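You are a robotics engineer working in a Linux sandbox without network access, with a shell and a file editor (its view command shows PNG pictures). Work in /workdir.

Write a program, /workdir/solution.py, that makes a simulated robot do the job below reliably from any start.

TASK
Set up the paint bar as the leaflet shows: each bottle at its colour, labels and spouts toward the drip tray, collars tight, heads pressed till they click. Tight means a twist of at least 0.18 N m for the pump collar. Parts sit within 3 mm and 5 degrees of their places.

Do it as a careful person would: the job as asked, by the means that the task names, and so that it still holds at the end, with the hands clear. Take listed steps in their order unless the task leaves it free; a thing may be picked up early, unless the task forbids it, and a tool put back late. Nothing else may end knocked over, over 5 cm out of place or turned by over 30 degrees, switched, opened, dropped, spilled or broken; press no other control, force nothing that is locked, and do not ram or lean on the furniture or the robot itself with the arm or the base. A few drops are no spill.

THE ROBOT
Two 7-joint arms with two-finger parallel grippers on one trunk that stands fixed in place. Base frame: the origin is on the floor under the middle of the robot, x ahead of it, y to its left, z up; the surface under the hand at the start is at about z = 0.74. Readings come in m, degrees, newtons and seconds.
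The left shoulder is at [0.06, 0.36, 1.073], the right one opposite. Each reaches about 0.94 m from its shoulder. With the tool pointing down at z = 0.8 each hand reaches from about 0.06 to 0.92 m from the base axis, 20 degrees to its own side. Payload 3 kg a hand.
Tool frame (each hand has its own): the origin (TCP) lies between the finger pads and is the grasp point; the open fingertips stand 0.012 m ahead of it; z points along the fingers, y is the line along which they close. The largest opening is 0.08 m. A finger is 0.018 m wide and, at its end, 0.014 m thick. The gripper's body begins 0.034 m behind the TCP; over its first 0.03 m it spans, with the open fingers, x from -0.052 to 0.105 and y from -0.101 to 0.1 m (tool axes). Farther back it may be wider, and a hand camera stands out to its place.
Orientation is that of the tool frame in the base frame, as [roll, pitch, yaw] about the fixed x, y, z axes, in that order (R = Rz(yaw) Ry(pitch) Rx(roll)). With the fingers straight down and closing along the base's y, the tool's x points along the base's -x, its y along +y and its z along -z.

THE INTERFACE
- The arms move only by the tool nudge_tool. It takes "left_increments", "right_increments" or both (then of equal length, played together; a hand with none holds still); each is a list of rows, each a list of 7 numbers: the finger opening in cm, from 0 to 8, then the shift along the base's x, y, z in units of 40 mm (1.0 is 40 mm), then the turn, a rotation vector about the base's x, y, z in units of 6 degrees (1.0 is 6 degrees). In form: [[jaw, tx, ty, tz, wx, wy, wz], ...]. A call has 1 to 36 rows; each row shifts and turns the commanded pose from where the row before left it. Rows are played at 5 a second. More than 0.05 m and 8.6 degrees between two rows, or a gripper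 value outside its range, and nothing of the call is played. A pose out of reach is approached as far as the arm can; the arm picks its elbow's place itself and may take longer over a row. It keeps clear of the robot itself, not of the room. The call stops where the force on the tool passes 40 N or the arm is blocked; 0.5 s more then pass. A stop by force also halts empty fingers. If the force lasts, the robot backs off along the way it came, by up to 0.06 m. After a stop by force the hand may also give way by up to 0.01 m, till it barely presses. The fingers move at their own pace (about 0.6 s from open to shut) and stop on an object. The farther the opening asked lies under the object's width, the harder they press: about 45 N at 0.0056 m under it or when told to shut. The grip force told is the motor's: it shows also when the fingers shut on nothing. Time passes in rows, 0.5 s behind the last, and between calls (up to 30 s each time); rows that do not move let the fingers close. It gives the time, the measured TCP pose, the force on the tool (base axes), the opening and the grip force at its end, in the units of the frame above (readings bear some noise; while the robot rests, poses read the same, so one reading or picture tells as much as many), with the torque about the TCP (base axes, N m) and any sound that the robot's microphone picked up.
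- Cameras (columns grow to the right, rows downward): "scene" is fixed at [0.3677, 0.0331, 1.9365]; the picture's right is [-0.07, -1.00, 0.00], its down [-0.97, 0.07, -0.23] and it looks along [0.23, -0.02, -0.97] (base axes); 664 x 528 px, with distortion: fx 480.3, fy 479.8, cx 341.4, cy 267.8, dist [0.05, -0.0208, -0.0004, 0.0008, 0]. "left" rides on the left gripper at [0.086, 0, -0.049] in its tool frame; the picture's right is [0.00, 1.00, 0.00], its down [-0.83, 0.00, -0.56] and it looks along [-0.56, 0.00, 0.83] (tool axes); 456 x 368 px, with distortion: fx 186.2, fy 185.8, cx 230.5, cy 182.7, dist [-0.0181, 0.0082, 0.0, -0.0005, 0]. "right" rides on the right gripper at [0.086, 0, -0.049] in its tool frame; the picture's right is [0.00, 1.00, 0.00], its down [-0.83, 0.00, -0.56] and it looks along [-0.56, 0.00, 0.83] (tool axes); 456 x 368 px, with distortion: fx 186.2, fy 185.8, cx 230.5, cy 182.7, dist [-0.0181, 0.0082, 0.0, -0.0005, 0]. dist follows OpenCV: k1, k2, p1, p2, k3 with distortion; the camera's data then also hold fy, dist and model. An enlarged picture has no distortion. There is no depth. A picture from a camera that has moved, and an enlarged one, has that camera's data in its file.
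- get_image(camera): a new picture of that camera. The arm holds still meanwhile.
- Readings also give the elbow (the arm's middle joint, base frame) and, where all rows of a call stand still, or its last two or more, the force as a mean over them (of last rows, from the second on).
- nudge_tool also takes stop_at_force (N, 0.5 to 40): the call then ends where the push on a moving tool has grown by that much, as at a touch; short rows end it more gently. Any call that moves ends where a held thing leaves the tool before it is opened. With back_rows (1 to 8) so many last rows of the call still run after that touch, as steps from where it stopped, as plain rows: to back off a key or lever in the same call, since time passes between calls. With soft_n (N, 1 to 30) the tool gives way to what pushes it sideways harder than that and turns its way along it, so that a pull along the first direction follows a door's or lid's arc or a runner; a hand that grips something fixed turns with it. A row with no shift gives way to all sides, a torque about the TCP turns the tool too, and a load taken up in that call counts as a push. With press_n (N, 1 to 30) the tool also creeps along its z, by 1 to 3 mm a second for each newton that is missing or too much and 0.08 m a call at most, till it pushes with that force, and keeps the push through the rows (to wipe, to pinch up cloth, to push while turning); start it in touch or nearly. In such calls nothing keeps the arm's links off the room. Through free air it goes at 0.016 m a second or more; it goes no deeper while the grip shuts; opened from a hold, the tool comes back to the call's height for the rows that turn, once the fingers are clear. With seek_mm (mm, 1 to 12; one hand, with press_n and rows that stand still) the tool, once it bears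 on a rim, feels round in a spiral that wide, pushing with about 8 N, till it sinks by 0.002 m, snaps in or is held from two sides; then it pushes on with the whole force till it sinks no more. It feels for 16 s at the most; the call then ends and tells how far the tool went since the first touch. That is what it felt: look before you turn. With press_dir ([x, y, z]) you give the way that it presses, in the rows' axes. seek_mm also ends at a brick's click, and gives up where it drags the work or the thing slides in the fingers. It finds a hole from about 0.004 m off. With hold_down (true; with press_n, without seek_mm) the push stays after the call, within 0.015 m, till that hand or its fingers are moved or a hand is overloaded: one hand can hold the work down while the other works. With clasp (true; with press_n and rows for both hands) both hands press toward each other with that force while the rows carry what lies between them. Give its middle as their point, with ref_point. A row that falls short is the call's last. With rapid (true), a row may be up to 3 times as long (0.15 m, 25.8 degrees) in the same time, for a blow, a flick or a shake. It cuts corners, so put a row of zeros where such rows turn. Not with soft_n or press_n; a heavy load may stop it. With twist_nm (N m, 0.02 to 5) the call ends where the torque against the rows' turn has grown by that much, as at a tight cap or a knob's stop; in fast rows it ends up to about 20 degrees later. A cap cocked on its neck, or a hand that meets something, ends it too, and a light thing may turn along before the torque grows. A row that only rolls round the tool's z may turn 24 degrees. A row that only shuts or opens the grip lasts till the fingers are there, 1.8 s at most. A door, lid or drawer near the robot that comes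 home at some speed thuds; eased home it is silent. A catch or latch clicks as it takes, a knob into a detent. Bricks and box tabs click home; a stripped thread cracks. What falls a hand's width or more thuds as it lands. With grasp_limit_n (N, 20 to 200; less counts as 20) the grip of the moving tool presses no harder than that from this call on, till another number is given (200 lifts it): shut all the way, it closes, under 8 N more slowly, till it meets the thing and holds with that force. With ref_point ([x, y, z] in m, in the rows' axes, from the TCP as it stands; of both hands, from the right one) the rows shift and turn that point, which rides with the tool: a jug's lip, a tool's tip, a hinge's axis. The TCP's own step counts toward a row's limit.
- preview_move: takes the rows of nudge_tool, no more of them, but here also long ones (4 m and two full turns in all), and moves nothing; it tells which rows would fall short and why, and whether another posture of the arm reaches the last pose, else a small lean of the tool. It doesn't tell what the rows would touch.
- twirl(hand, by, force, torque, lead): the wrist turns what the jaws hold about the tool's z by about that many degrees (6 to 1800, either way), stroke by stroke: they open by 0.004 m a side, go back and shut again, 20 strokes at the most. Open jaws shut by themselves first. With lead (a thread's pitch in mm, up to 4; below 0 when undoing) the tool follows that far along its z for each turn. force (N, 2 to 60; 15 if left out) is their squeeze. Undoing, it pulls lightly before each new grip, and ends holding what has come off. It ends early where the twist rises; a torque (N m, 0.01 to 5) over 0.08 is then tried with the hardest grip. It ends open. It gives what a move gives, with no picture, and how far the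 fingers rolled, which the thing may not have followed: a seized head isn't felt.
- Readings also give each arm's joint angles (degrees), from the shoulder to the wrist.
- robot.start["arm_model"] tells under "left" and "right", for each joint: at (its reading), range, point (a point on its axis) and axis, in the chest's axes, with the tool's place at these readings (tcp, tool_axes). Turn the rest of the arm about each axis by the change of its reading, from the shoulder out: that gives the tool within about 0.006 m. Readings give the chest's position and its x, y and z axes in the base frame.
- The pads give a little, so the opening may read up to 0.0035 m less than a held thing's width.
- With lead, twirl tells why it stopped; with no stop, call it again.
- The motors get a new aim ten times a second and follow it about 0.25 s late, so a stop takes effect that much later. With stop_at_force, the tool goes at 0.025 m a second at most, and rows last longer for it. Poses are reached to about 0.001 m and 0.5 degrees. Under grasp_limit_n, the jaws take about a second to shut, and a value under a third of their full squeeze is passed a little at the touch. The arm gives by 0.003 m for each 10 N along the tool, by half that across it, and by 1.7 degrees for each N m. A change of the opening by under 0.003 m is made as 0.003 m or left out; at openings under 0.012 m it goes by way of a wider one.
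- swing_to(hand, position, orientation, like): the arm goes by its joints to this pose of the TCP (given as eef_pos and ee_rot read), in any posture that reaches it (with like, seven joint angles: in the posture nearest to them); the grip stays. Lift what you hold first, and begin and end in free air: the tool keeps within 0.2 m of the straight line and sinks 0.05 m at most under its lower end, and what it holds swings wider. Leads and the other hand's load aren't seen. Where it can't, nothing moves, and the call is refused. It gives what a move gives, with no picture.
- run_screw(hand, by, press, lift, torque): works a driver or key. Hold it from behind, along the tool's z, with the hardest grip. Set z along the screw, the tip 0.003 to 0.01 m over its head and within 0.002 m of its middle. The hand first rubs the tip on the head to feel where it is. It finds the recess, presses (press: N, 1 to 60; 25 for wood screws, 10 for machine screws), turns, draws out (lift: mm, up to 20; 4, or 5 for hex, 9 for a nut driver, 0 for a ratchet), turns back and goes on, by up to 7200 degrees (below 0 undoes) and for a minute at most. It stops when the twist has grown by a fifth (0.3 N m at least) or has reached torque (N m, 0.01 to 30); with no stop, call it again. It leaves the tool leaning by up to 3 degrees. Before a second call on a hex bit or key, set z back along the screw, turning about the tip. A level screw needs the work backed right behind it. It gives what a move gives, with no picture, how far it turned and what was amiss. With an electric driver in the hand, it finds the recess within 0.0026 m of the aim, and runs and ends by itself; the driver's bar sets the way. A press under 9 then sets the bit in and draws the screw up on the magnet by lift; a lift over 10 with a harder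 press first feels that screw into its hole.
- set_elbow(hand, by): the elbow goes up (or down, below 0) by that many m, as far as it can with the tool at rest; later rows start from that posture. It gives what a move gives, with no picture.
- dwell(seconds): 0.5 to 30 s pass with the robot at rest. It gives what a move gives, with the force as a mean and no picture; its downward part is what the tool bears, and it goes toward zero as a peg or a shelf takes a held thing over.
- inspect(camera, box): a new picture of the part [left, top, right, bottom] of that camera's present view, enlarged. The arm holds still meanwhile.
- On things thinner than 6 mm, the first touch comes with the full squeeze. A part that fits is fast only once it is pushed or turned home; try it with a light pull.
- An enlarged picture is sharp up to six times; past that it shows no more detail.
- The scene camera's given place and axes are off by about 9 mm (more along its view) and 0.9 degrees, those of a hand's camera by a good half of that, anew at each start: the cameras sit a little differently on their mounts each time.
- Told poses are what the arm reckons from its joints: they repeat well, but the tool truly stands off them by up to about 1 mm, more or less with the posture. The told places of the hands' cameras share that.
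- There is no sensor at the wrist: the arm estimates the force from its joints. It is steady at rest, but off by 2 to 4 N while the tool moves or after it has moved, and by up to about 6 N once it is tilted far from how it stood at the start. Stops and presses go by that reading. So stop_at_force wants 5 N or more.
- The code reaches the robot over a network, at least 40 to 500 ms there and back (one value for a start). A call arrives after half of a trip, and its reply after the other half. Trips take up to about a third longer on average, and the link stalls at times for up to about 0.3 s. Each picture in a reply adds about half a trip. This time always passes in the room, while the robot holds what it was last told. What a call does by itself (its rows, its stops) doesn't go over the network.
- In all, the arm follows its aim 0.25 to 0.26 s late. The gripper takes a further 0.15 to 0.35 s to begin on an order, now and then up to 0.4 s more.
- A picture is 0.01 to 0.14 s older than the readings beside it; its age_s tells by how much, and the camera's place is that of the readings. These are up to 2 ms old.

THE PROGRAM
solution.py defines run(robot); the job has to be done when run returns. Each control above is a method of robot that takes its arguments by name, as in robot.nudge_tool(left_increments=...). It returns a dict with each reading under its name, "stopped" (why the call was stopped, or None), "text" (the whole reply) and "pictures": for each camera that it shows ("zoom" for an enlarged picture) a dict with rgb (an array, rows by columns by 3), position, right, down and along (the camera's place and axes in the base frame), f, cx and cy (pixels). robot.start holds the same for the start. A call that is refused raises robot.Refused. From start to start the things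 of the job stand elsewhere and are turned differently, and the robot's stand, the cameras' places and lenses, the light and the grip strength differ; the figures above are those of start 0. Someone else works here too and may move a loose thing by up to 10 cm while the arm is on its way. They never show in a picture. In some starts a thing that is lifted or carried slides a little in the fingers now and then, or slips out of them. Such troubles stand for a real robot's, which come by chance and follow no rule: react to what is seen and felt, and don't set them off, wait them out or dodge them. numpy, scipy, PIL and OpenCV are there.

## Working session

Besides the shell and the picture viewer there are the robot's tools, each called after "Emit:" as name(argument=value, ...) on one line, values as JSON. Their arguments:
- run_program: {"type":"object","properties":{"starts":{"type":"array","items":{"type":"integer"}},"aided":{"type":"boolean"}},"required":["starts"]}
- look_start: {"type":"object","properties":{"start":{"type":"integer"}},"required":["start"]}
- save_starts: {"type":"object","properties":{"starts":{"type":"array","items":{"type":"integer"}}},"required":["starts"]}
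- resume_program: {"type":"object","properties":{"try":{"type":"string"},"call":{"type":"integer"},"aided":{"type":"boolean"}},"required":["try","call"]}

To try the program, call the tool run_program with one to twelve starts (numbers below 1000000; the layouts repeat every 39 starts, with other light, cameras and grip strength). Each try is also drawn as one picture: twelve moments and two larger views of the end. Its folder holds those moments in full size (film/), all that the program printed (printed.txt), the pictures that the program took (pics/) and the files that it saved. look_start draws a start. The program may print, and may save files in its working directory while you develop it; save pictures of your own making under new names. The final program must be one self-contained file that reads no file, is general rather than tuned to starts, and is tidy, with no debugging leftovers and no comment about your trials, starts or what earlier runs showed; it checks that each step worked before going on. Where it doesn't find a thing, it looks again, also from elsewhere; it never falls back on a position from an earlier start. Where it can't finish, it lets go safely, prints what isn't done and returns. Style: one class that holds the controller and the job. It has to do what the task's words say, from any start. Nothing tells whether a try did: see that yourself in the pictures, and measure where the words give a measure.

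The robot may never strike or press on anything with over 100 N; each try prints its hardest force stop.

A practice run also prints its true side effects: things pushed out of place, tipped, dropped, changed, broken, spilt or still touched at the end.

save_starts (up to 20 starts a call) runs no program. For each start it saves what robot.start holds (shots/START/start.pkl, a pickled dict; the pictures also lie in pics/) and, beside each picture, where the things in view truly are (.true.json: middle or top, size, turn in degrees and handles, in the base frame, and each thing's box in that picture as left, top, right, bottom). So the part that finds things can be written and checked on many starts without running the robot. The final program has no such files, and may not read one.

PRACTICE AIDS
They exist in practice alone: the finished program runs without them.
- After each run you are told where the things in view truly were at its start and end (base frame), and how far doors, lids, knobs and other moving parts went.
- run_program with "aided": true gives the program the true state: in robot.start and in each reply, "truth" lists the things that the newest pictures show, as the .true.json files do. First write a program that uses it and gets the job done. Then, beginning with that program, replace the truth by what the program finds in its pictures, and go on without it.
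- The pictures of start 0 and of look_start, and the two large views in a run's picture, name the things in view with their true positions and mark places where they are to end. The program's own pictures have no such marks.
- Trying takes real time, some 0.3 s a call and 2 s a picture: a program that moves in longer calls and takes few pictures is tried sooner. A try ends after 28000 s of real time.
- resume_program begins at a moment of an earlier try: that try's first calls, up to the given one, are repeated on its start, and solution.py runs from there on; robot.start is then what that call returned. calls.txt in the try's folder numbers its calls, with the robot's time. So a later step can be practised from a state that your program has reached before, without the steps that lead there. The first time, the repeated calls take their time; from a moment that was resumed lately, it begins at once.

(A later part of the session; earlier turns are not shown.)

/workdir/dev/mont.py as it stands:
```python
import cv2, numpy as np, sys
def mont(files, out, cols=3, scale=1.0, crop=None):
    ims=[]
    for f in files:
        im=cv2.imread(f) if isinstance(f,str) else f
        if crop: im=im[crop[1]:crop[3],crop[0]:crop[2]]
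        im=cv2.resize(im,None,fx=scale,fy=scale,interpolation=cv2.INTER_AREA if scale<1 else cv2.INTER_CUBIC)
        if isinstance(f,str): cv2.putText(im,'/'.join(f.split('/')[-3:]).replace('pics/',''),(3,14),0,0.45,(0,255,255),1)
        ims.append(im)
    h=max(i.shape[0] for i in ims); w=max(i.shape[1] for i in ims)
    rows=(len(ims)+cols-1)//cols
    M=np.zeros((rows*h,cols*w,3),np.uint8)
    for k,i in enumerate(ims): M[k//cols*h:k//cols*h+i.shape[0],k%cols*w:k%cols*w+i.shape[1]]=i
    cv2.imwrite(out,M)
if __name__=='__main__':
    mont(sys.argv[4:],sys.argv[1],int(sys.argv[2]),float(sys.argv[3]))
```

View /workdir/dev/s.png

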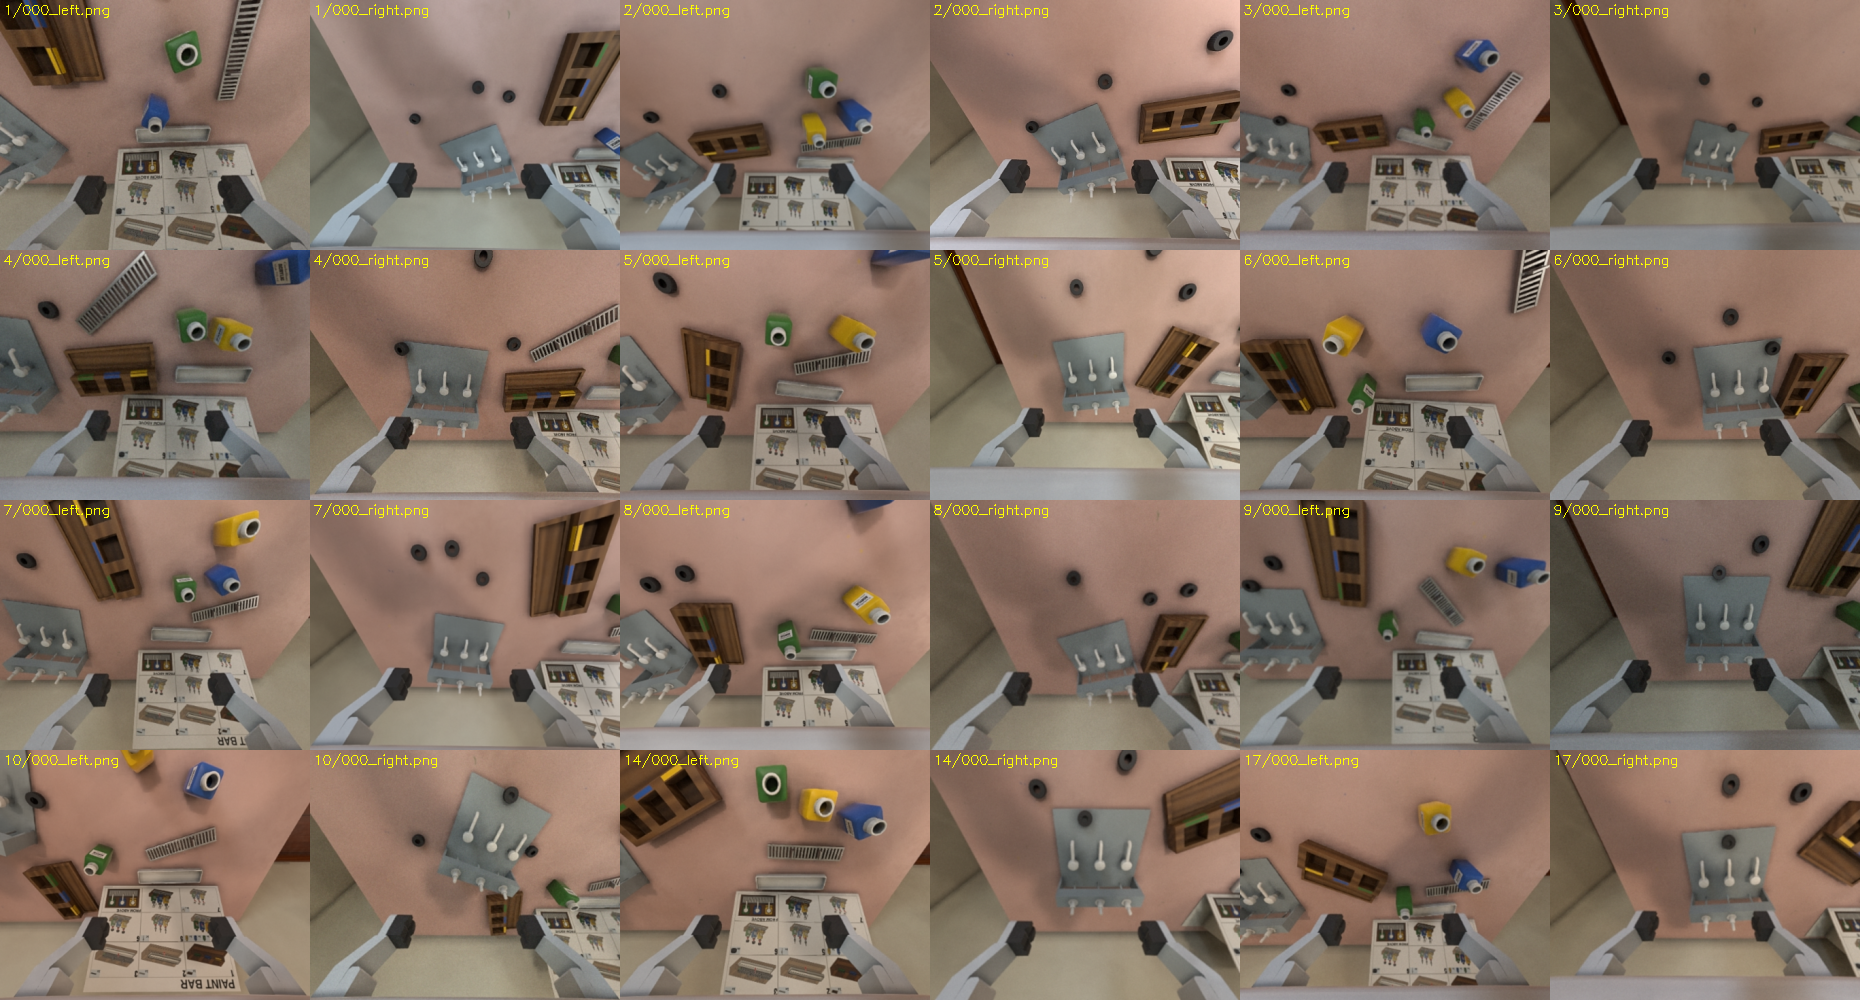

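```bash
cd /workdir; ls; ls dev; cat dev/base.py; cat dev/meas.py
```

```text
dev
pics
runs
shots
solution.py
start0
base.py
m1.png
m2.png
m_parts.py
m_stand.py
m_stand2.py
meas.py
mont.py
s.png
sheet.py
stand.pkl
import pickle, json, os
import numpy as np
from scipy.spatial.transform import Rotation as Rot
CAM_R=np.array([[0,1,0],[-0.8258,0,-0.564],[-0.564,0,0.8258]]).T
CAM_P=np.array([0.086,0,-0.049])
def down(yaw):
    return Rot.from_euler('z',yaw,degrees=True).as_matrix()@np.diag([-1.,1,-1])
OUT=open('out.txt','w')
class B:
    def __init__(s,robot):
        s.r=robot; s.last=robot.start; s.jaw={'left':8,'right':8}; s.log=[]
        s.truth=robot.start.get('truth')
    def pose(s,h):
        return np.array(s.last[h+'_eef_pos']),Rot.from_euler('xyz',s.last[h+'_ee_rot'],degrees=True).as_matrix()
    def rows(s,h,p,R,jaw,step=0.04,ang=8):
        p0,R0=s.pose(h)
        d=np.array(p)-p0; w=Rot.from_matrix(R@R0.T).as_rotvec(degrees=True)
        n=max(1,int(np.ceil(max(np.linalg.norm(d)/step,np.linalg.norm(w)/ang))))
        return [[jaw,*(d/n/0.04),*(w/n/6)]]*n
    def go(s,h,p=None,R=None,jaw=None,step=0.04,ang=8,pad=0,show=False,**k):
        p0,R0=s.pose(h)
        p=p0 if p is None else np.array(p,float); R=R0 if R is None else R
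        if jaw is not None: s.jaw[h]=jaw
        rows=s.rows(h,p,R,s.jaw[h],step,ang)+[[s.jaw[h],0,0,0,0,0,0]]*pad
        for i in range(0,len(rows),36):
            s.last=s.r.nudge_tool(**{h+'_increments':[list(map(float,r)) for r in rows[i:i+36]]},**k)
            if s.last['stopped']: break
        p1,R1=s.pose(h)
        if show or s.last['stopped']: s.show(h)
        return np.linalg.norm(p1-p)
    def show(s,h,tag=''):
        l=s.last
        print(tag,h,'t',l['t'],l[h+'_eef_pos'],l[h+'_ee_rot'],'F',l[h+'_wrist_force'],'T',l[h+'_ft_torque'],'w',l[h+'_width'],l[h+'_gripper_force'],'STOP',(l['stopped'] or '')[:110],[x for x in l['text'].split('\n') if not x.startswith(('left','right','t:','chest','stopped'))],file=OUT,flush=True)
    def snap(s,cam,tag,box=None):
        r=s.r.get_image(camera=cam) if box is None else s.r.inspect(camera=cam,box=[int(b) for b in box])
        pic=r['pictures'][cam if box is None else 'zoom']
        s.log.append(dict(tag=tag,cam=cam,pic=pic,pose=s.pose(cam) if cam!='scene' else None,truth=r.get('truth'),box=box))
        if box is None: s.full=pic
        return pic
    def zoom_at(s,h,tag,P,rad):
        p,R=s.pose(h); c=(np.array(P)-(p+R@CAM_P))@(R@CAM_R)
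        pic=s.r.start['pictures'].get(h,dict(cx=230.5,cy=182.7,f=186.2))
        u=pic['cx']+pic['f']*c[0]/c[2]; v=pic['cy']+pic['f']*c[1]/c[2]; r=pic['f']*rad/c[2]
        return s.snap(h,tag,[max(0,u-r*1.24),max(0,v-r),min(456,u+r*1.24),min(368,v+r)])
    def save(s):
        pickle.dump(s.log,open('log.pkl','wb'))
    def find(s,name):
        return [t for t in s.truth if name in t['name']]
    def exact(s,h,p,R=None,**k):
        R=s.pose(h)[1] if R is None else R
        s.go(h,p,R,**k)
        for i in range(2):
            if np.linalg.norm(s.pose(h)[0]-p)<0.0003: break
            s.go(h,p,R)
    def tell(s,name):
        s.truth=s.r.get_image(camera='scene')['truth']
        for t in s.find(name): print('   TRUE',t,file=OUT,flush=True)
def at(pose,p):
    return np.array([pose[0],pose[1],740])/1000+Rot.from_euler('z',pose[2],degrees=True).apply(np.array(p,float)/1000)
def up(z): return np.array([0,0,z/1000])
import pickle, cv2, numpy as np, sys
from scipy.spatial.transform import Rotation as Rot
from scipy.optimize import least_squares
sys.path.insert(0,'/workdir/dev')
from mont import mont
def TT(p=(0,0,0),w=(0,0,0)):
    T=np.eye(4); T[:3,:3]=Rot.from_rotvec(w).as_matrix(); T[:3,3]=p; return T
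def shot(pic):
    im=pic['rgb']; f=pic['f']
    if 'dist' in pic:
        K=np.array([[f,0,pic['cx']],[0,pic['fy'],pic['cy']],[0,0,1]]); K2=K.copy(); K2[1,1]=f
        im=cv2.undistort(im,K,np.array(pic['dist']),None,K2)
    T=np.eye(4); R=np.array([pic['right'],pic['down'],pic['along']]).T
    T[:3,:3]=Rot.from_matrix(R).as_matrix(); T[:3,3]=pic['position']
    return dict(rgb=im,img=cv2.GaussianBlur(im.astype(np.float32),(0,0),0.8),f=f,c=np.array([pic['cx'],pic['cy']]),T=T)
def seg(a,b,n):
    a=np.array(a,float);b=np.array(b,float); t=(np.arange(n)[:,None]+.5)/n
    t=0.04+0.92*t
    return a+(b-a)*t, np.tile((b-a)/np.linalg.norm(b-a),(n,1))
def rect(x0,x1,y0,y1,z,nx,ny,cut=0):
    return [seg([x0+cut,y0,z],[x1-cut,y0,z],nx),seg([x0+cut,y1,z],[x1-cut,y1,z],nx),seg([x0,y0+cut,z],[x0,y1-cut,z],ny),seg([x1,y0+cut,z],[x1,y1-cut,z],ny)]
def ring(r,z,n=48,c=(0,0),ry=None):
    a=np.arange(n)*2*np.pi/n; ry=ry or r
    D=np.c_[-r*np.sin(a),ry*np.cos(a),0*a]
    return np.c_[c[0]+r*np.cos(a),c[1]+ry*np.sin(a),0*a+z],D/np.linalg.norm(D,axis=1)[:,None]
def tube(a,b,r,eye,n=8):
    a=np.array(a,float);b=np.array(b,float);d=(b-a)/np.linalg.norm(b-a)
    v=eye-a; v=v-d*(v@d); L=np.linalg.norm(v); v/=L; s=np.cross(d,v); k=min(r/L,.99)
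    return [seg(a+o,b+o,n) for o in (r*(k*v+g*np.sqrt(1-k*k)*s) for g in(-1,1))]
def box(x0,x1,y0,y1,z0,z1): return (0,np.array([x0,y0,z0]),np.array([x1,y1,z1]))
def cyl(r,z0,z1,c=(0,0)): return (1,np.array([c[0]-r,c[1]-r,z0]),np.array([c[0]+r,c[1]+r,z1]))
def hidden(P,eye,solids,eps=0.25):
    d=eye-P; out=np.zeros(len(P),bool); d=np.where(abs(d)<1e-9,1e-9,d)
    for k,lo,hi in solids:
        t1=(lo+eps-P)/d; t2=(hi-eps-P)/d
        tn=np.minimum(t1,t2).max(1); tf=np.maximum(t1,t2).min(1)
        if k:
            q=P[:,:2]-(lo+hi)[:2]/2; r=(hi[0]-lo[0])/2-eps
            A=(d[:,:2]**2).sum(1);Bq=(q*d[:,:2]).sum(1);C=(q*q).sum(1)-r*r; D=Bq*Bq-A*C; s=np.sqrt(np.maximum(D,0))
            tn=np.maximum(tn,(-Bq-s)/A); tf=np.where(D>0,np.minimum(tf,(-Bq+s)/A),-1)
        out|=(tf>np.maximum(tn,0))&(tn<1)
    return out
def project(sh,M,To,model,dims,off=0):
    C=np.linalg.inv(sh['T']@M)@To; eye=np.linalg.inv(C)[:3,3]*1000
    ed,sol=model(dims,eye); P=np.vstack([e[0] for e in ed]); D=np.vstack([e[1] for e in ed])
    ids=np.concatenate([[i]*len(e[0]) for i,e in enumerate(ed)])
    def pr(P):
        Q=P/1000@C[:3,:3].T+C[:3,3]; return sh['c']+off+sh['f']*Q[:,:2]/Q[:,2:]
    return pr,P,D,eye,sol,ids
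def search(sh,uv,n,w):
    s=np.arange(-w-1,w+1.01,.5); t=np.c_[-n[:,1],n[:,0]]
    pr=0
    for k in(-1.5,0,1.5):
        q=(uv+k*t)[:,None]+s[None,:,None]*n[:,None]; q=q.astype(np.float32)
        pr=pr+cv2.remap(sh['img'],q[...,0],q[...,1],cv2.INTER_LINEAR,borderMode=cv2.BORDER_REPLICATE)/3
    g=np.linalg.norm(pr[:,2:]-pr[:,:-2],axis=2); s=s[1:-1]
    pk=(g[:,1:-1]>=g[:,2:])&(g[:,1:-1]>g[:,:-2])
    sc=np.where(pk,np.minimum(g[:,1:-1],25)*np.exp(-.5*(s[1:-1]/(w*.6))**2),0); i=sc.argmax(1)+1; r=np.arange(len(i))
    a,b,c=g[r,i-1],g[r,i],g[r,i+1]
    d=s[i]+.25*(a-c)/np.minimum(a-2*b+c,-1e-6)
    return d,(sc.max(1)>0)&(b>4)
def solve(shots,cams,model,dims,free,pose,mounts,fit_mount=(),ws=(8,6,4,3,2.5,2),fit_pose=(0,1,5),off=0,fit_off=False,draw=None,verbose=True):
    dims=dict(dims); x0=np.r_[pose,[dims[k] for k in free],np.concatenate([mounts[h] for h in fit_mount]+[[]]),off]
    act=list(fit_pose)+list(range(6,len(x0)-(0 if fit_off else 1)))
    def un(x):
        d=dict(dims); d.update(zip(free,x[6:6+len(free)])); m=dict(mounts)
        for i,h in enumerate(fit_mount): m[h]=x[6+len(free)+6*i:][:6]
        To=TT(x[:3]/1000,(0,0,np.radians(x[5])))@TT(w=np.radians([x[3],x[4],0]))
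        return To,d,{h:TT(v[:3]/1000,np.radians(v[3:])) for h,v in m.items()},m,x[-1]
    x=x0.copy()
    for w in ws:
        To,d,M,m,o=un(x); obs=[]
        for sh,h in zip(shots,cams):
            pr,P,D,eye,sol,ids=project(sh,M[h],To,model,d,o); uv=pr(P); t=pr(P+D*.1)-uv; t/=np.linalg.norm(t,axis=1)[:,None]; n=np.c_[t[:,1],-t[:,0]]
            H,W=sh['img'].shape[:2]
            vis=~hidden(P,eye,sol)&(uv>4).all(1)&(uv<[W-5,H-5]).all(1)
            dd,ok=search(sh,uv,n,w); obs.append((vis&ok,uv+n*dd[:,None],n,vis,uv,ids))
        def res(z):
            y=x.copy(); y[act]=z; To,d,M,m,o=un(y); out=[]
            for sh,h,(k,q,n,_,_,_) in zip(shots,cams,obs):
                pr,P,*_=project(sh,M[h],To,model,d,o); out.append(((pr(P)-q)*n).sum(1)[k])
            return np.concatenate(out+[(z-x0[act])*0.02])
        r=least_squares(res,x[act],loss='cauchy',f_scale=max(.4,w/6),max_nfev=6,diff_step=None); x[act]=r.x
    To,d,M,m,o=un(x)
    if verbose:
        print('pose',x[:6].round(2),'med res',np.median(abs(r.fun)).round(3),'off',round(o,2)); print({k:round(float(d[k]),2) for k in free})
        for h in fit_mount: print(h,m[h].round(3))
    if draw:
        ims=[]
        for sh,(k,q,n,vis,uv,ids) in zip(shots,obs):
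            im=cv2.resize(sh['rgb'][...,::-1],None,fx=2,fy=2,interpolation=cv2.INTER_CUBIC)
            for p,kk,qq in zip(uv[vis],k[vis],q[vis]):
                cv2.circle(im,tuple((p*2*8+4).round().astype(int)),9,(0,255,0) if kk and np.linalg.norm(p-qq)<1 else (0,0,255),-1,cv2.LINE_AA,3)
            ims.append(im)
        mont([ims[i] for i in draw],'/workdir/dev/s.png',2)
    return x[:6],d,m,o
```

```bash
cd /workdir; cat dev/m_stand2.py; cat dev/m_parts.py; cat shots/0/pics/000_left.json; python3 -c "
import json
d=json.load(open('shots/0/pics/000_scene.true.json'))
print(json.dumps(d)[:5000])"
```

```text
from m_stand import *
dims=dict(l=118,w=70,H=42,h=14,yb=-1,p=74,q=25,yc=34.5,rl=109.5,r0=-62,s=22,s0=-0.5,s1=7.3)
S=[l for l in L if l['tag']=='stand' and l['cam']=='right']; shots=[shot(l['pic']) for l in S]; cams=[l['cam'] for l in S]
m={'left':np.zeros(6),'right':np.array([.66,1.3,-2.8,.1,-.35,0])}
pose,d,m,o=solve(shots,cams,stand,dims,[],[727.3,-70,740,0,0,74.1],m,('right',),ws=(8,6,4))
pose,d,m,o=solve(shots,cams,stand,dims,[k for k in dims if k not in()],pose,m,('right',),ws=(5,4,3,2,2),fit_off=True,draw=[0,4])
for i in range(len(shots)):
    print(i,solve(shots[i:i+1],cams,stand,d,[],pose,m,(),ws=(4,2,2),fit_pose=range(6),off=o,verbose=False)[0].round(2))
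S=[l for l in L if l['tag']=='stand' and l['cam']=='left']; shots=[shot(l['pic']) for l in S]; cams=[l['cam'] for l in S]
for i in range(len(shots)):
    p=solve(shots[i:i+1],cams,stand,d,[],pose,m,(),ws=(16,12,10,8,6,4,2,2),fit_pose=range(6),off=o,verbose=False)[0]; print(i,p.round(2))
_,_,m,_=solve(shots,cams,stand,d,[],pose,m,('left',),ws=(16,12,10,8,6,4,2,2),fit_pose=(),off=o)
pl,_,m,_=solve(shots,cams,stand,d,[],pose,m,('left',),ws=(4,2,2),off=o)
for i in range(len(shots)):
    p=solve(shots[i:i+1],cams,stand,d,[],pl,m,(),ws=(4,2,2),fit_pose=range(6),off=o,verbose=False)[0]; print(i,p.round(2))
pickle.dump((pose,d,m,o),open('stand.pkl','wb'))
from m_stand import *
np.set_printoptions(suppress=True)
_,ds,m,o=pickle.load(open('stand.pkl','rb')); o=-.6
L3=pickle.load(open('../runs/003_start0/log.pkl','rb'))
def get(tag,LL=L):
    S=[l for l in LL if l['tag']==tag]; return [shot(l['pic']) for l in S],[l['cam'] for l in S]
def tray(d,eye):
    l,w,H,t=d['l'],d['w'],d['H'],d['t']
    ed=rect(-l,l,-w,w,H,30,8,4)+rect(-l+t,l-t,-w+t,w-t,H,30,8,3)+rect(-d['lb'],d['lb'],-d['wb'],d['wb'],0,30,8,4)
    return ed,[box(-l,l,-w,w,0,H)]
def grate(d,eye):
    l,w,H=d['l'],d['w'],d['H']
    ed=rect(-l,l,-w,w,H,30,8)+rect(-l,l,-w,w,0,30,8)[:2]
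    sol=[box(-l,l,-w,w,0,H)]
    for s in(-1,1):
        x=s*d['tx']; ed+=rect(x-d['tt'],x+d['tt'],-d['tw'],d['tw'],d['tH'],1,8)[2:]+[seg([x+a*d['tt'],b*d['tw'],H+1],[x+a*d['tt'],b*d['tw'],d['tH']],4) for a in(-1,1) for b in(-1,1)]
        sol.append(box(x-d['tt'],x+d['tt'],-d['tw'],d['tw'],0,d['tH']))
    return ed,sol
def bottle(d,eye):
    a,r=d['a'],d['r']; ed=[ring(d['ro'],d['H']),ring(d['ri'],d['H'])]+tube([0,0,d['H']-10],[0,0,d['H']-1],d['rt'],eye,5)+tube([0,0,d['H']-20],[0,0,d['H']-15],d['rn'],eye,3)
    ed+=rect(-a,a,-a,a,d['z0'],8,8,6)
    for sx in(-1,1):
        for sy in(-1,1): ed+=tube([sx*(a-r),sy*(a-r),8],[sx*(a-r),sy*(a-r),72],r,eye,12)
    return ed,[box(-a,a,-a+r,a-r,0,d['S']),box(-a+r,a-r,-a,a,0,d['S']),cyl(d['rn'],0,d['H'])]
def barrel(d,eye):
    ed=[ring(d['rf'],d['zf']),ring(d['rf'],0.),ring(d['rs'],d['zs'],24),ring(d['rt'],d['zt'],24)]+tube([0,0,4],[0,0,d['zs']-1],d['rs'],eye)+tube([0,0,d['zs']+2],[0,0,d['zt']-3],d['rm'],eye)
    return ed,[cyl(d['rf'],0,d['zf']),cyl(d['rs'],0,d['zs']),cyl(d['rm'],0,d['zt']-2)]
def collar(d,eye):
    ed=[ring(d['ri'],d['H']),ring(d['rt'],d['H']),ring(d['r'],0.)]+tube([0,0,1],[0,0,d['H']-3],d['r'],eye)
    return ed,[cyl(d['r'],0,d['H']-2),cyl(d['rt'],0,d['H'])]
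def head(d,eye):
    ed=[ring(d['r'],d['z1'],ry=d['ry'],c=(0,0)),ring(d['r'],d['z0'],ry=d['ry'])]+tube([0,0,d['z0']+1],[0,0,d['z1']-1],d['r'],eye,4)+tube([0,0,1],[0,0,d['z0']],d['rh'],eye,4)
    ed+=tube([0,-18,d['za']],[0,-50,d['zb']],d['rs'],eye,16)
    return ed,[cyl(d['r'],d['z0'],d['z1']),cyl(d['rh'],0,d['z1']),box(-3,3,-58,0,d['zb']-3,d['za']+3)]
def board(d,eye):
    l,w,h=d['l'],d['w'],d['h']
    ed=rect(-l,l,-w,w,h,25,25)+rect(-d['rl'],d['rl'],d['r0'],d['r1'],d['H'],25,8)+[seg([-l,d['r0'],d['H0']],[l,d['r0'],d['H0']],25)]
    return ed,[box(-l,l,-w,w,0,h),box(-d['rl'],d['rl'],d['r0'],d['r1'],d['H0'],d['H'])]
J={'tray':(tray,dict(l=108,w=26,H=16,t=3,lb=108,wb=26),[775,282,740,0,0,82],'tray',(8,6,4,3,2,2),None),
'grate':(grate,dict(l=103,w=21,H=11,tx=37,tt=1.5,tw=12,tH=25),[644,180,740,0,0,-88],'grate',(8,6,4,3,2,2),None),
'bottle':(bottle,dict(a=24,r=5,ro=13.5,ri=10,H=112,rt=14,rn=13,z0=1,S=80),[536,209,740,0,0,75],'yellow',(12,8,6,4,3,2,2),['a','r','ro','ri','H','rt','rn','z0']),
'barrel':(barrel,dict(rf=12.5,zf=2,rs=6.6,zs=19,rt=3.2,zt=40,rm=4.2),[842,-361,836,0,0,0],'barrel',(14,10,6,4,3,2),None),
'collar':(collar,dict(ri=7.6,H=17,rt=16,r=17.3),[442,-121,740,0,0,0],'collar',(20,14,10,6,4,3,2),None),
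'head':(head,dict(r=13.5,ry=14,z1=26,z0=14,rh=7,za=20,zb=19,rs=4),[751,-303,760,0,0,-81],'head',(20,14,10,6,4,3,2),None),
'board':(board,dict(l=115,w=117.5,h=5,rl=115,r0=70,r1=117.5,H=96,H0=76),[751,-374,740,0,0,-81],'board',(8,6,4,3,2),None)}
if __name__=='__main__':
  ims=[]
  for k in sys.argv[1:]:
    mod,d,p,tag,ws,free=J[k]; sh,c=get(tag); print('==',k)
    p,_,_,_=solve(sh,c,mod,d,[],p,m,ws=ws[:3],off=o,verbose=False)
    solve(sh,c,mod,d,free or list(d),p,m,ws=ws,off=o,draw=[0,2] if k!='bottle' else [2,5])
    ims.append(cv2.imread('s.png'))
  mont(ims,'s.png',1,0.75 if len(ims)>2 else 1)
{"position": [0.5166, 0.1758, 1.0478], "right": [-0.0016, 1.0, -0.0017], "down": [0.8258, 0.0023, 0.564], "along": [0.564, -0.0005, -0.8258], "f": 186.2, "cx": 230.5, "cy": 182.7, "fy": 185.8, "dist": [-0.0181, 0.0082, 0.0, -0.0005, 0], "model": "radial", "age_s": 0.046}{"time_s": 0.0, "things": [{"name": "paint bar stand", "centre": [0.725, -0.07, 0.761], "size": [0.236, 0.14, 0.042], "yaw": 74.0, "tilt": 0, "foot_top_z": [0.74, 0.782], "box": [320, 210, 419, 279]}, {"name": "square yellow paint bottle", "centre": [0.535, 0.211, 0.796], "size": [0.048, 0.048, 0.112], "yaw": 75.0, "tilt": 0, "foot_top_z": [0.74, 0.852]}, {"name": "pump barrel", "centre": [0.83, -0.291, 0.813], "size": [0.025, 0.025, 0.125], "yaw": -81.0, "tilt": 0, "foot_top_z": [0.751, 0.876], "box": [449, 180, 462, 202]}, {"name": "square blue paint bottle", "centre": [0.622, 0.402, 0.796], "size": [0.048, 0.048, 0.112], "yaw": -117.0, "tilt": 0, "foot_top_z": [0.74, 0.852], "box": [165, 277, 188, 306]}, {"name": "pump barrel", "centre": [0.84, -0.361, 0.813], "size": [0.025, 0.025, 0.125], "yaw": -81.0, "tilt": 0, "foot_top_z": [0.751, 0.876], "box": [479, 174, 490, 187]}, {"name": "square green paint bottle",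 "centre": [0.559, 0.039, 0.796], "size": [0.048, 0.048, 0.112], "yaw": 166.0, "tilt": 0, "foot_top_z": [0.74, 0.852], "box": [320, 294, 343, 320]}, {"name": "pump barrel", "centre": [0.85, -0.43, 0.813], "size": [0.025, 0.025, 0.125], "yaw": -81.0, "tilt": 0, "foot_top_z": [0.751, 0.876], "box": [500, 168, 518, 191]}, {"name": "drip tray", "centre": [0.774, 0.284, 0.748], "size": [0.216, 0.052, 0.016], "yaw": 82.0, "tilt": 0, "foot_top_z": [0.74, 0.756], "box": [191, 222, 276, 248]}, {"name": "steel grate", "centre": [0.643, 0.182, 0.752], "size": [0.206, 0.042, 0.025], "yaw": -88.0, "tilt": 0, "foot_top_z": [0.74, 0.765], "box": [271, 269, 316, 287]}, {"name": "pump collar", "centre": [0.44, -0.121, 0.748], "size": [0.035, 0.035, 0.017], "yaw": -161.0, "tilt": 0, "foot_top_z": [0.74, 0.757], "box": [392, 345, 407, 360]}, {"name": "pump head", "centre": [0.725, -0.307, 0.774], "size": [0.027, 0.077, 0.028], "yaw": -81.0, "tilt": 1, "foot_top_z": [0.759, 0.788], "box": [454, 220, 467, 250]}, {"name": "pump collar", "centre": [0.432, -0.33, 0.748], "size": [0.035, 0.035, 0.017], "yaw": 13.0, "tilt": 0, "foot_top_z": [0.74, 0.757], "box": [477, 343, 493, 358]}, {"name": "pump head", "centre": [0.736, -0.376, 0.774], "size": [0.027, 0.077, 0.028], "yaw": -81.0, "tilt": 1, "foot_top_z": [0.759, 0.788], "box": [481, 214, 494, 244]}, {"name": "pump collar", "centre": [0.67, -0.508, 0.753], "size": [0.035, 0.035, 0.017], "yaw": -158.0, "tilt": 18, "foot_top_z": [0.739, 0.768], "box": [533, 246, 548, 260]}, {"name": "pump head", "centre": [0.746, -0.446, 0.774], "size": [0.027, 0.077, 0.028], "yaw": -81.0, "tilt": 1, "foot_top_z": [0.759, 0.788], "box": [506, 208, 520, 239]}, {"name": "drying board", "centre": [0.749, -0.374, 0.788], "size": [0.23, 0.235, 0.096], "yaw": -81.0, "tilt":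 0, "foot_top_z": [0.74, 0.836], "box": [430, 166, 539, 280]}]}
```

View /workdir/start0/pics/000_scene.png

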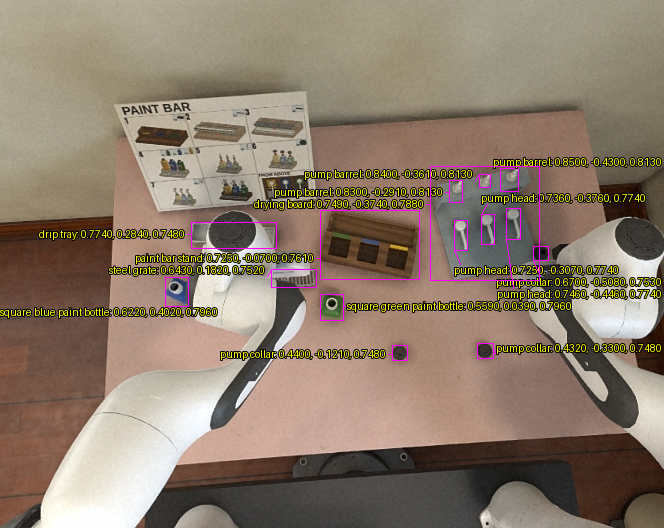

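```bash
cd /workdir; python3 - <<'E'
import json,glob,collections,pickle
for s in range(20):
    T={}
    for c in('scene','left','right'):
        for t in json.load(open(f'shots/{s}/pics/000_{c}.true.json'))['things']:
            T[(t['name'],tuple(t['centre']))]=t
    st=pickle.load(open(f'shots/{s}/start.pkl','rb'))
    print(s,[k[0].split()[1] for k in T if 'bottle' in k[0]],[(k[1][:2],t['yaw']) for k,t in T.items() if 'stand' in k[0]],sorted(set(k[0] for k in T if not any(w in k[0] for w in('bottle','stand','pump','tray','grate','board')))), st['left_eef_pos'],st['right_eef_pos'])
E
python3 dev/mont.py dev/m1.png 4 0.55 $(for s in 1 2 3 4 5 6 7 8 9 10 11 12; do echo shots/$s/pics/000_scene.png; done)
```

```text
0 ['yellow', 'blue', 'green'] [((0.725, -0.07), 74.0)] [] [0.6026, 0.1764, 0.9993] [0.5496, -0.4103, 1.0074]
1 ['yellow', 'blue', 'green'] [((0.523, 0.002), -178.0)] ['paint bar leaflet'] [0.6426, 0.1982, 1.0065] [0.498, -0.2989, 1.056]
2 ['yellow', 'blue', 'green'] [((0.696, 0.085), 100.0)] [] [0.4801, 0.2374, 1.0211] [0.578, -0.1941, 1.0078]
3 ['yellow', 'blue', 'green'] [((0.746, 0.056), 99.0)] [] [0.5342, 0.2095, 1.0635] [0.4774, -0.2923, 1.0965]
4 ['yellow', 'blue', 'green'] [((0.743, 0.047), -85.0)] [] [0.6371, 0.1712, 1.0042] [0.5542, -0.2021, 1.0202]
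5 ['yellow', 'blue', 'green'] [((0.731, 0.0), -16.0)] [] [0.6087, 0.1905, 1.0083] [0.5993, -0.2889, 1.0799]
6 ['yellow', 'blue', 'green'] [((0.753, 0.008), -180.0)] [] [0.6273, 0.2921, 0.99] [0.5716, -0.3049, 1.0158]
7 ['yellow', 'blue', 'green'] [((0.525, 0.03), 14.0)] [] [0.5941, 0.1692, 1.0652] [0.5479, -0.2135, 1.0434]
8 ['yellow', 'blue', 'green'] [((0.763, -0.018), 180.0)] [] [0.6009, 0.1678, 0.9923] [0.5496, -0.3038, 1.0228]
9 ['yellow', 'blue', 'green'] [((0.529, 0.035), -6.0)] [] [0.5704, 0.1776, 1.0663] [0.6118, -0.2732, 1.0336]
10 ['yellow', 'blue', 'green'] [((0.881, -0.118), -171.0)] [] [0.6477, 0.2088, 1.0565] [0.5041, -0.2792, 1.0584]
11 ['yellow', 'blue', 'green'] [((0.706, 0.054), -3.0)] [] [0.5067, 0.1696, 1.0589] [0.5409, -0.2194, 0.9901]
12 ['yellow', 'blue', 'green'] [((0.591, 0.068), -177.0)] [] [0.5153, 0.2716, 1.0039] [0.5618, -0.2809, 0.9922]
13 ['yellow', 'blue', 'green'] [((0.729, 0.068), -55.0)] [] [0.5028, 0.1827, 1.0663] [0.4689, -0.2454, 1.0964]
14 ['yellow', 'blue', 'green'] [((0.559, 0.03), -66.0)] [] [0.6402, 0.2802, 1.0178] [0.6228, -0.2754, 1.0261]
15 ['yellow', 'blue', 'green'] [((0.644, 0.132), -64.0)] [] [0.5298, 0.2992, 0.9981] [0.6384, -0.1848, 1.0459]
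16 ['yellow', 'blue', 'green'] [((0.678, 0.097), -43.0)] [] [0.5891, 0.2963, 1.0307] [0.5968, -0.1394, 1.059]
17 ['yellow', 'blue', 'green'] [((0.641, 0.106), 62.0)] [] [0.5034, 0.2673, 1.0207] [0.5955, -0.2745, 1.0027]
18 ['yellow', 'blue', 'green'] [((0.864, -0.021), 172.0)] [] [0.6217, 0.1351, 1.0784] [0.4822, -0.206, 1.047]
19 ['yellow', 'blue', 'green'] [((0.583, 0.163), -82.0)] [] [0.4405, 0.274, 1.0758] [0.5519, -0.2334, 1.0174]
```

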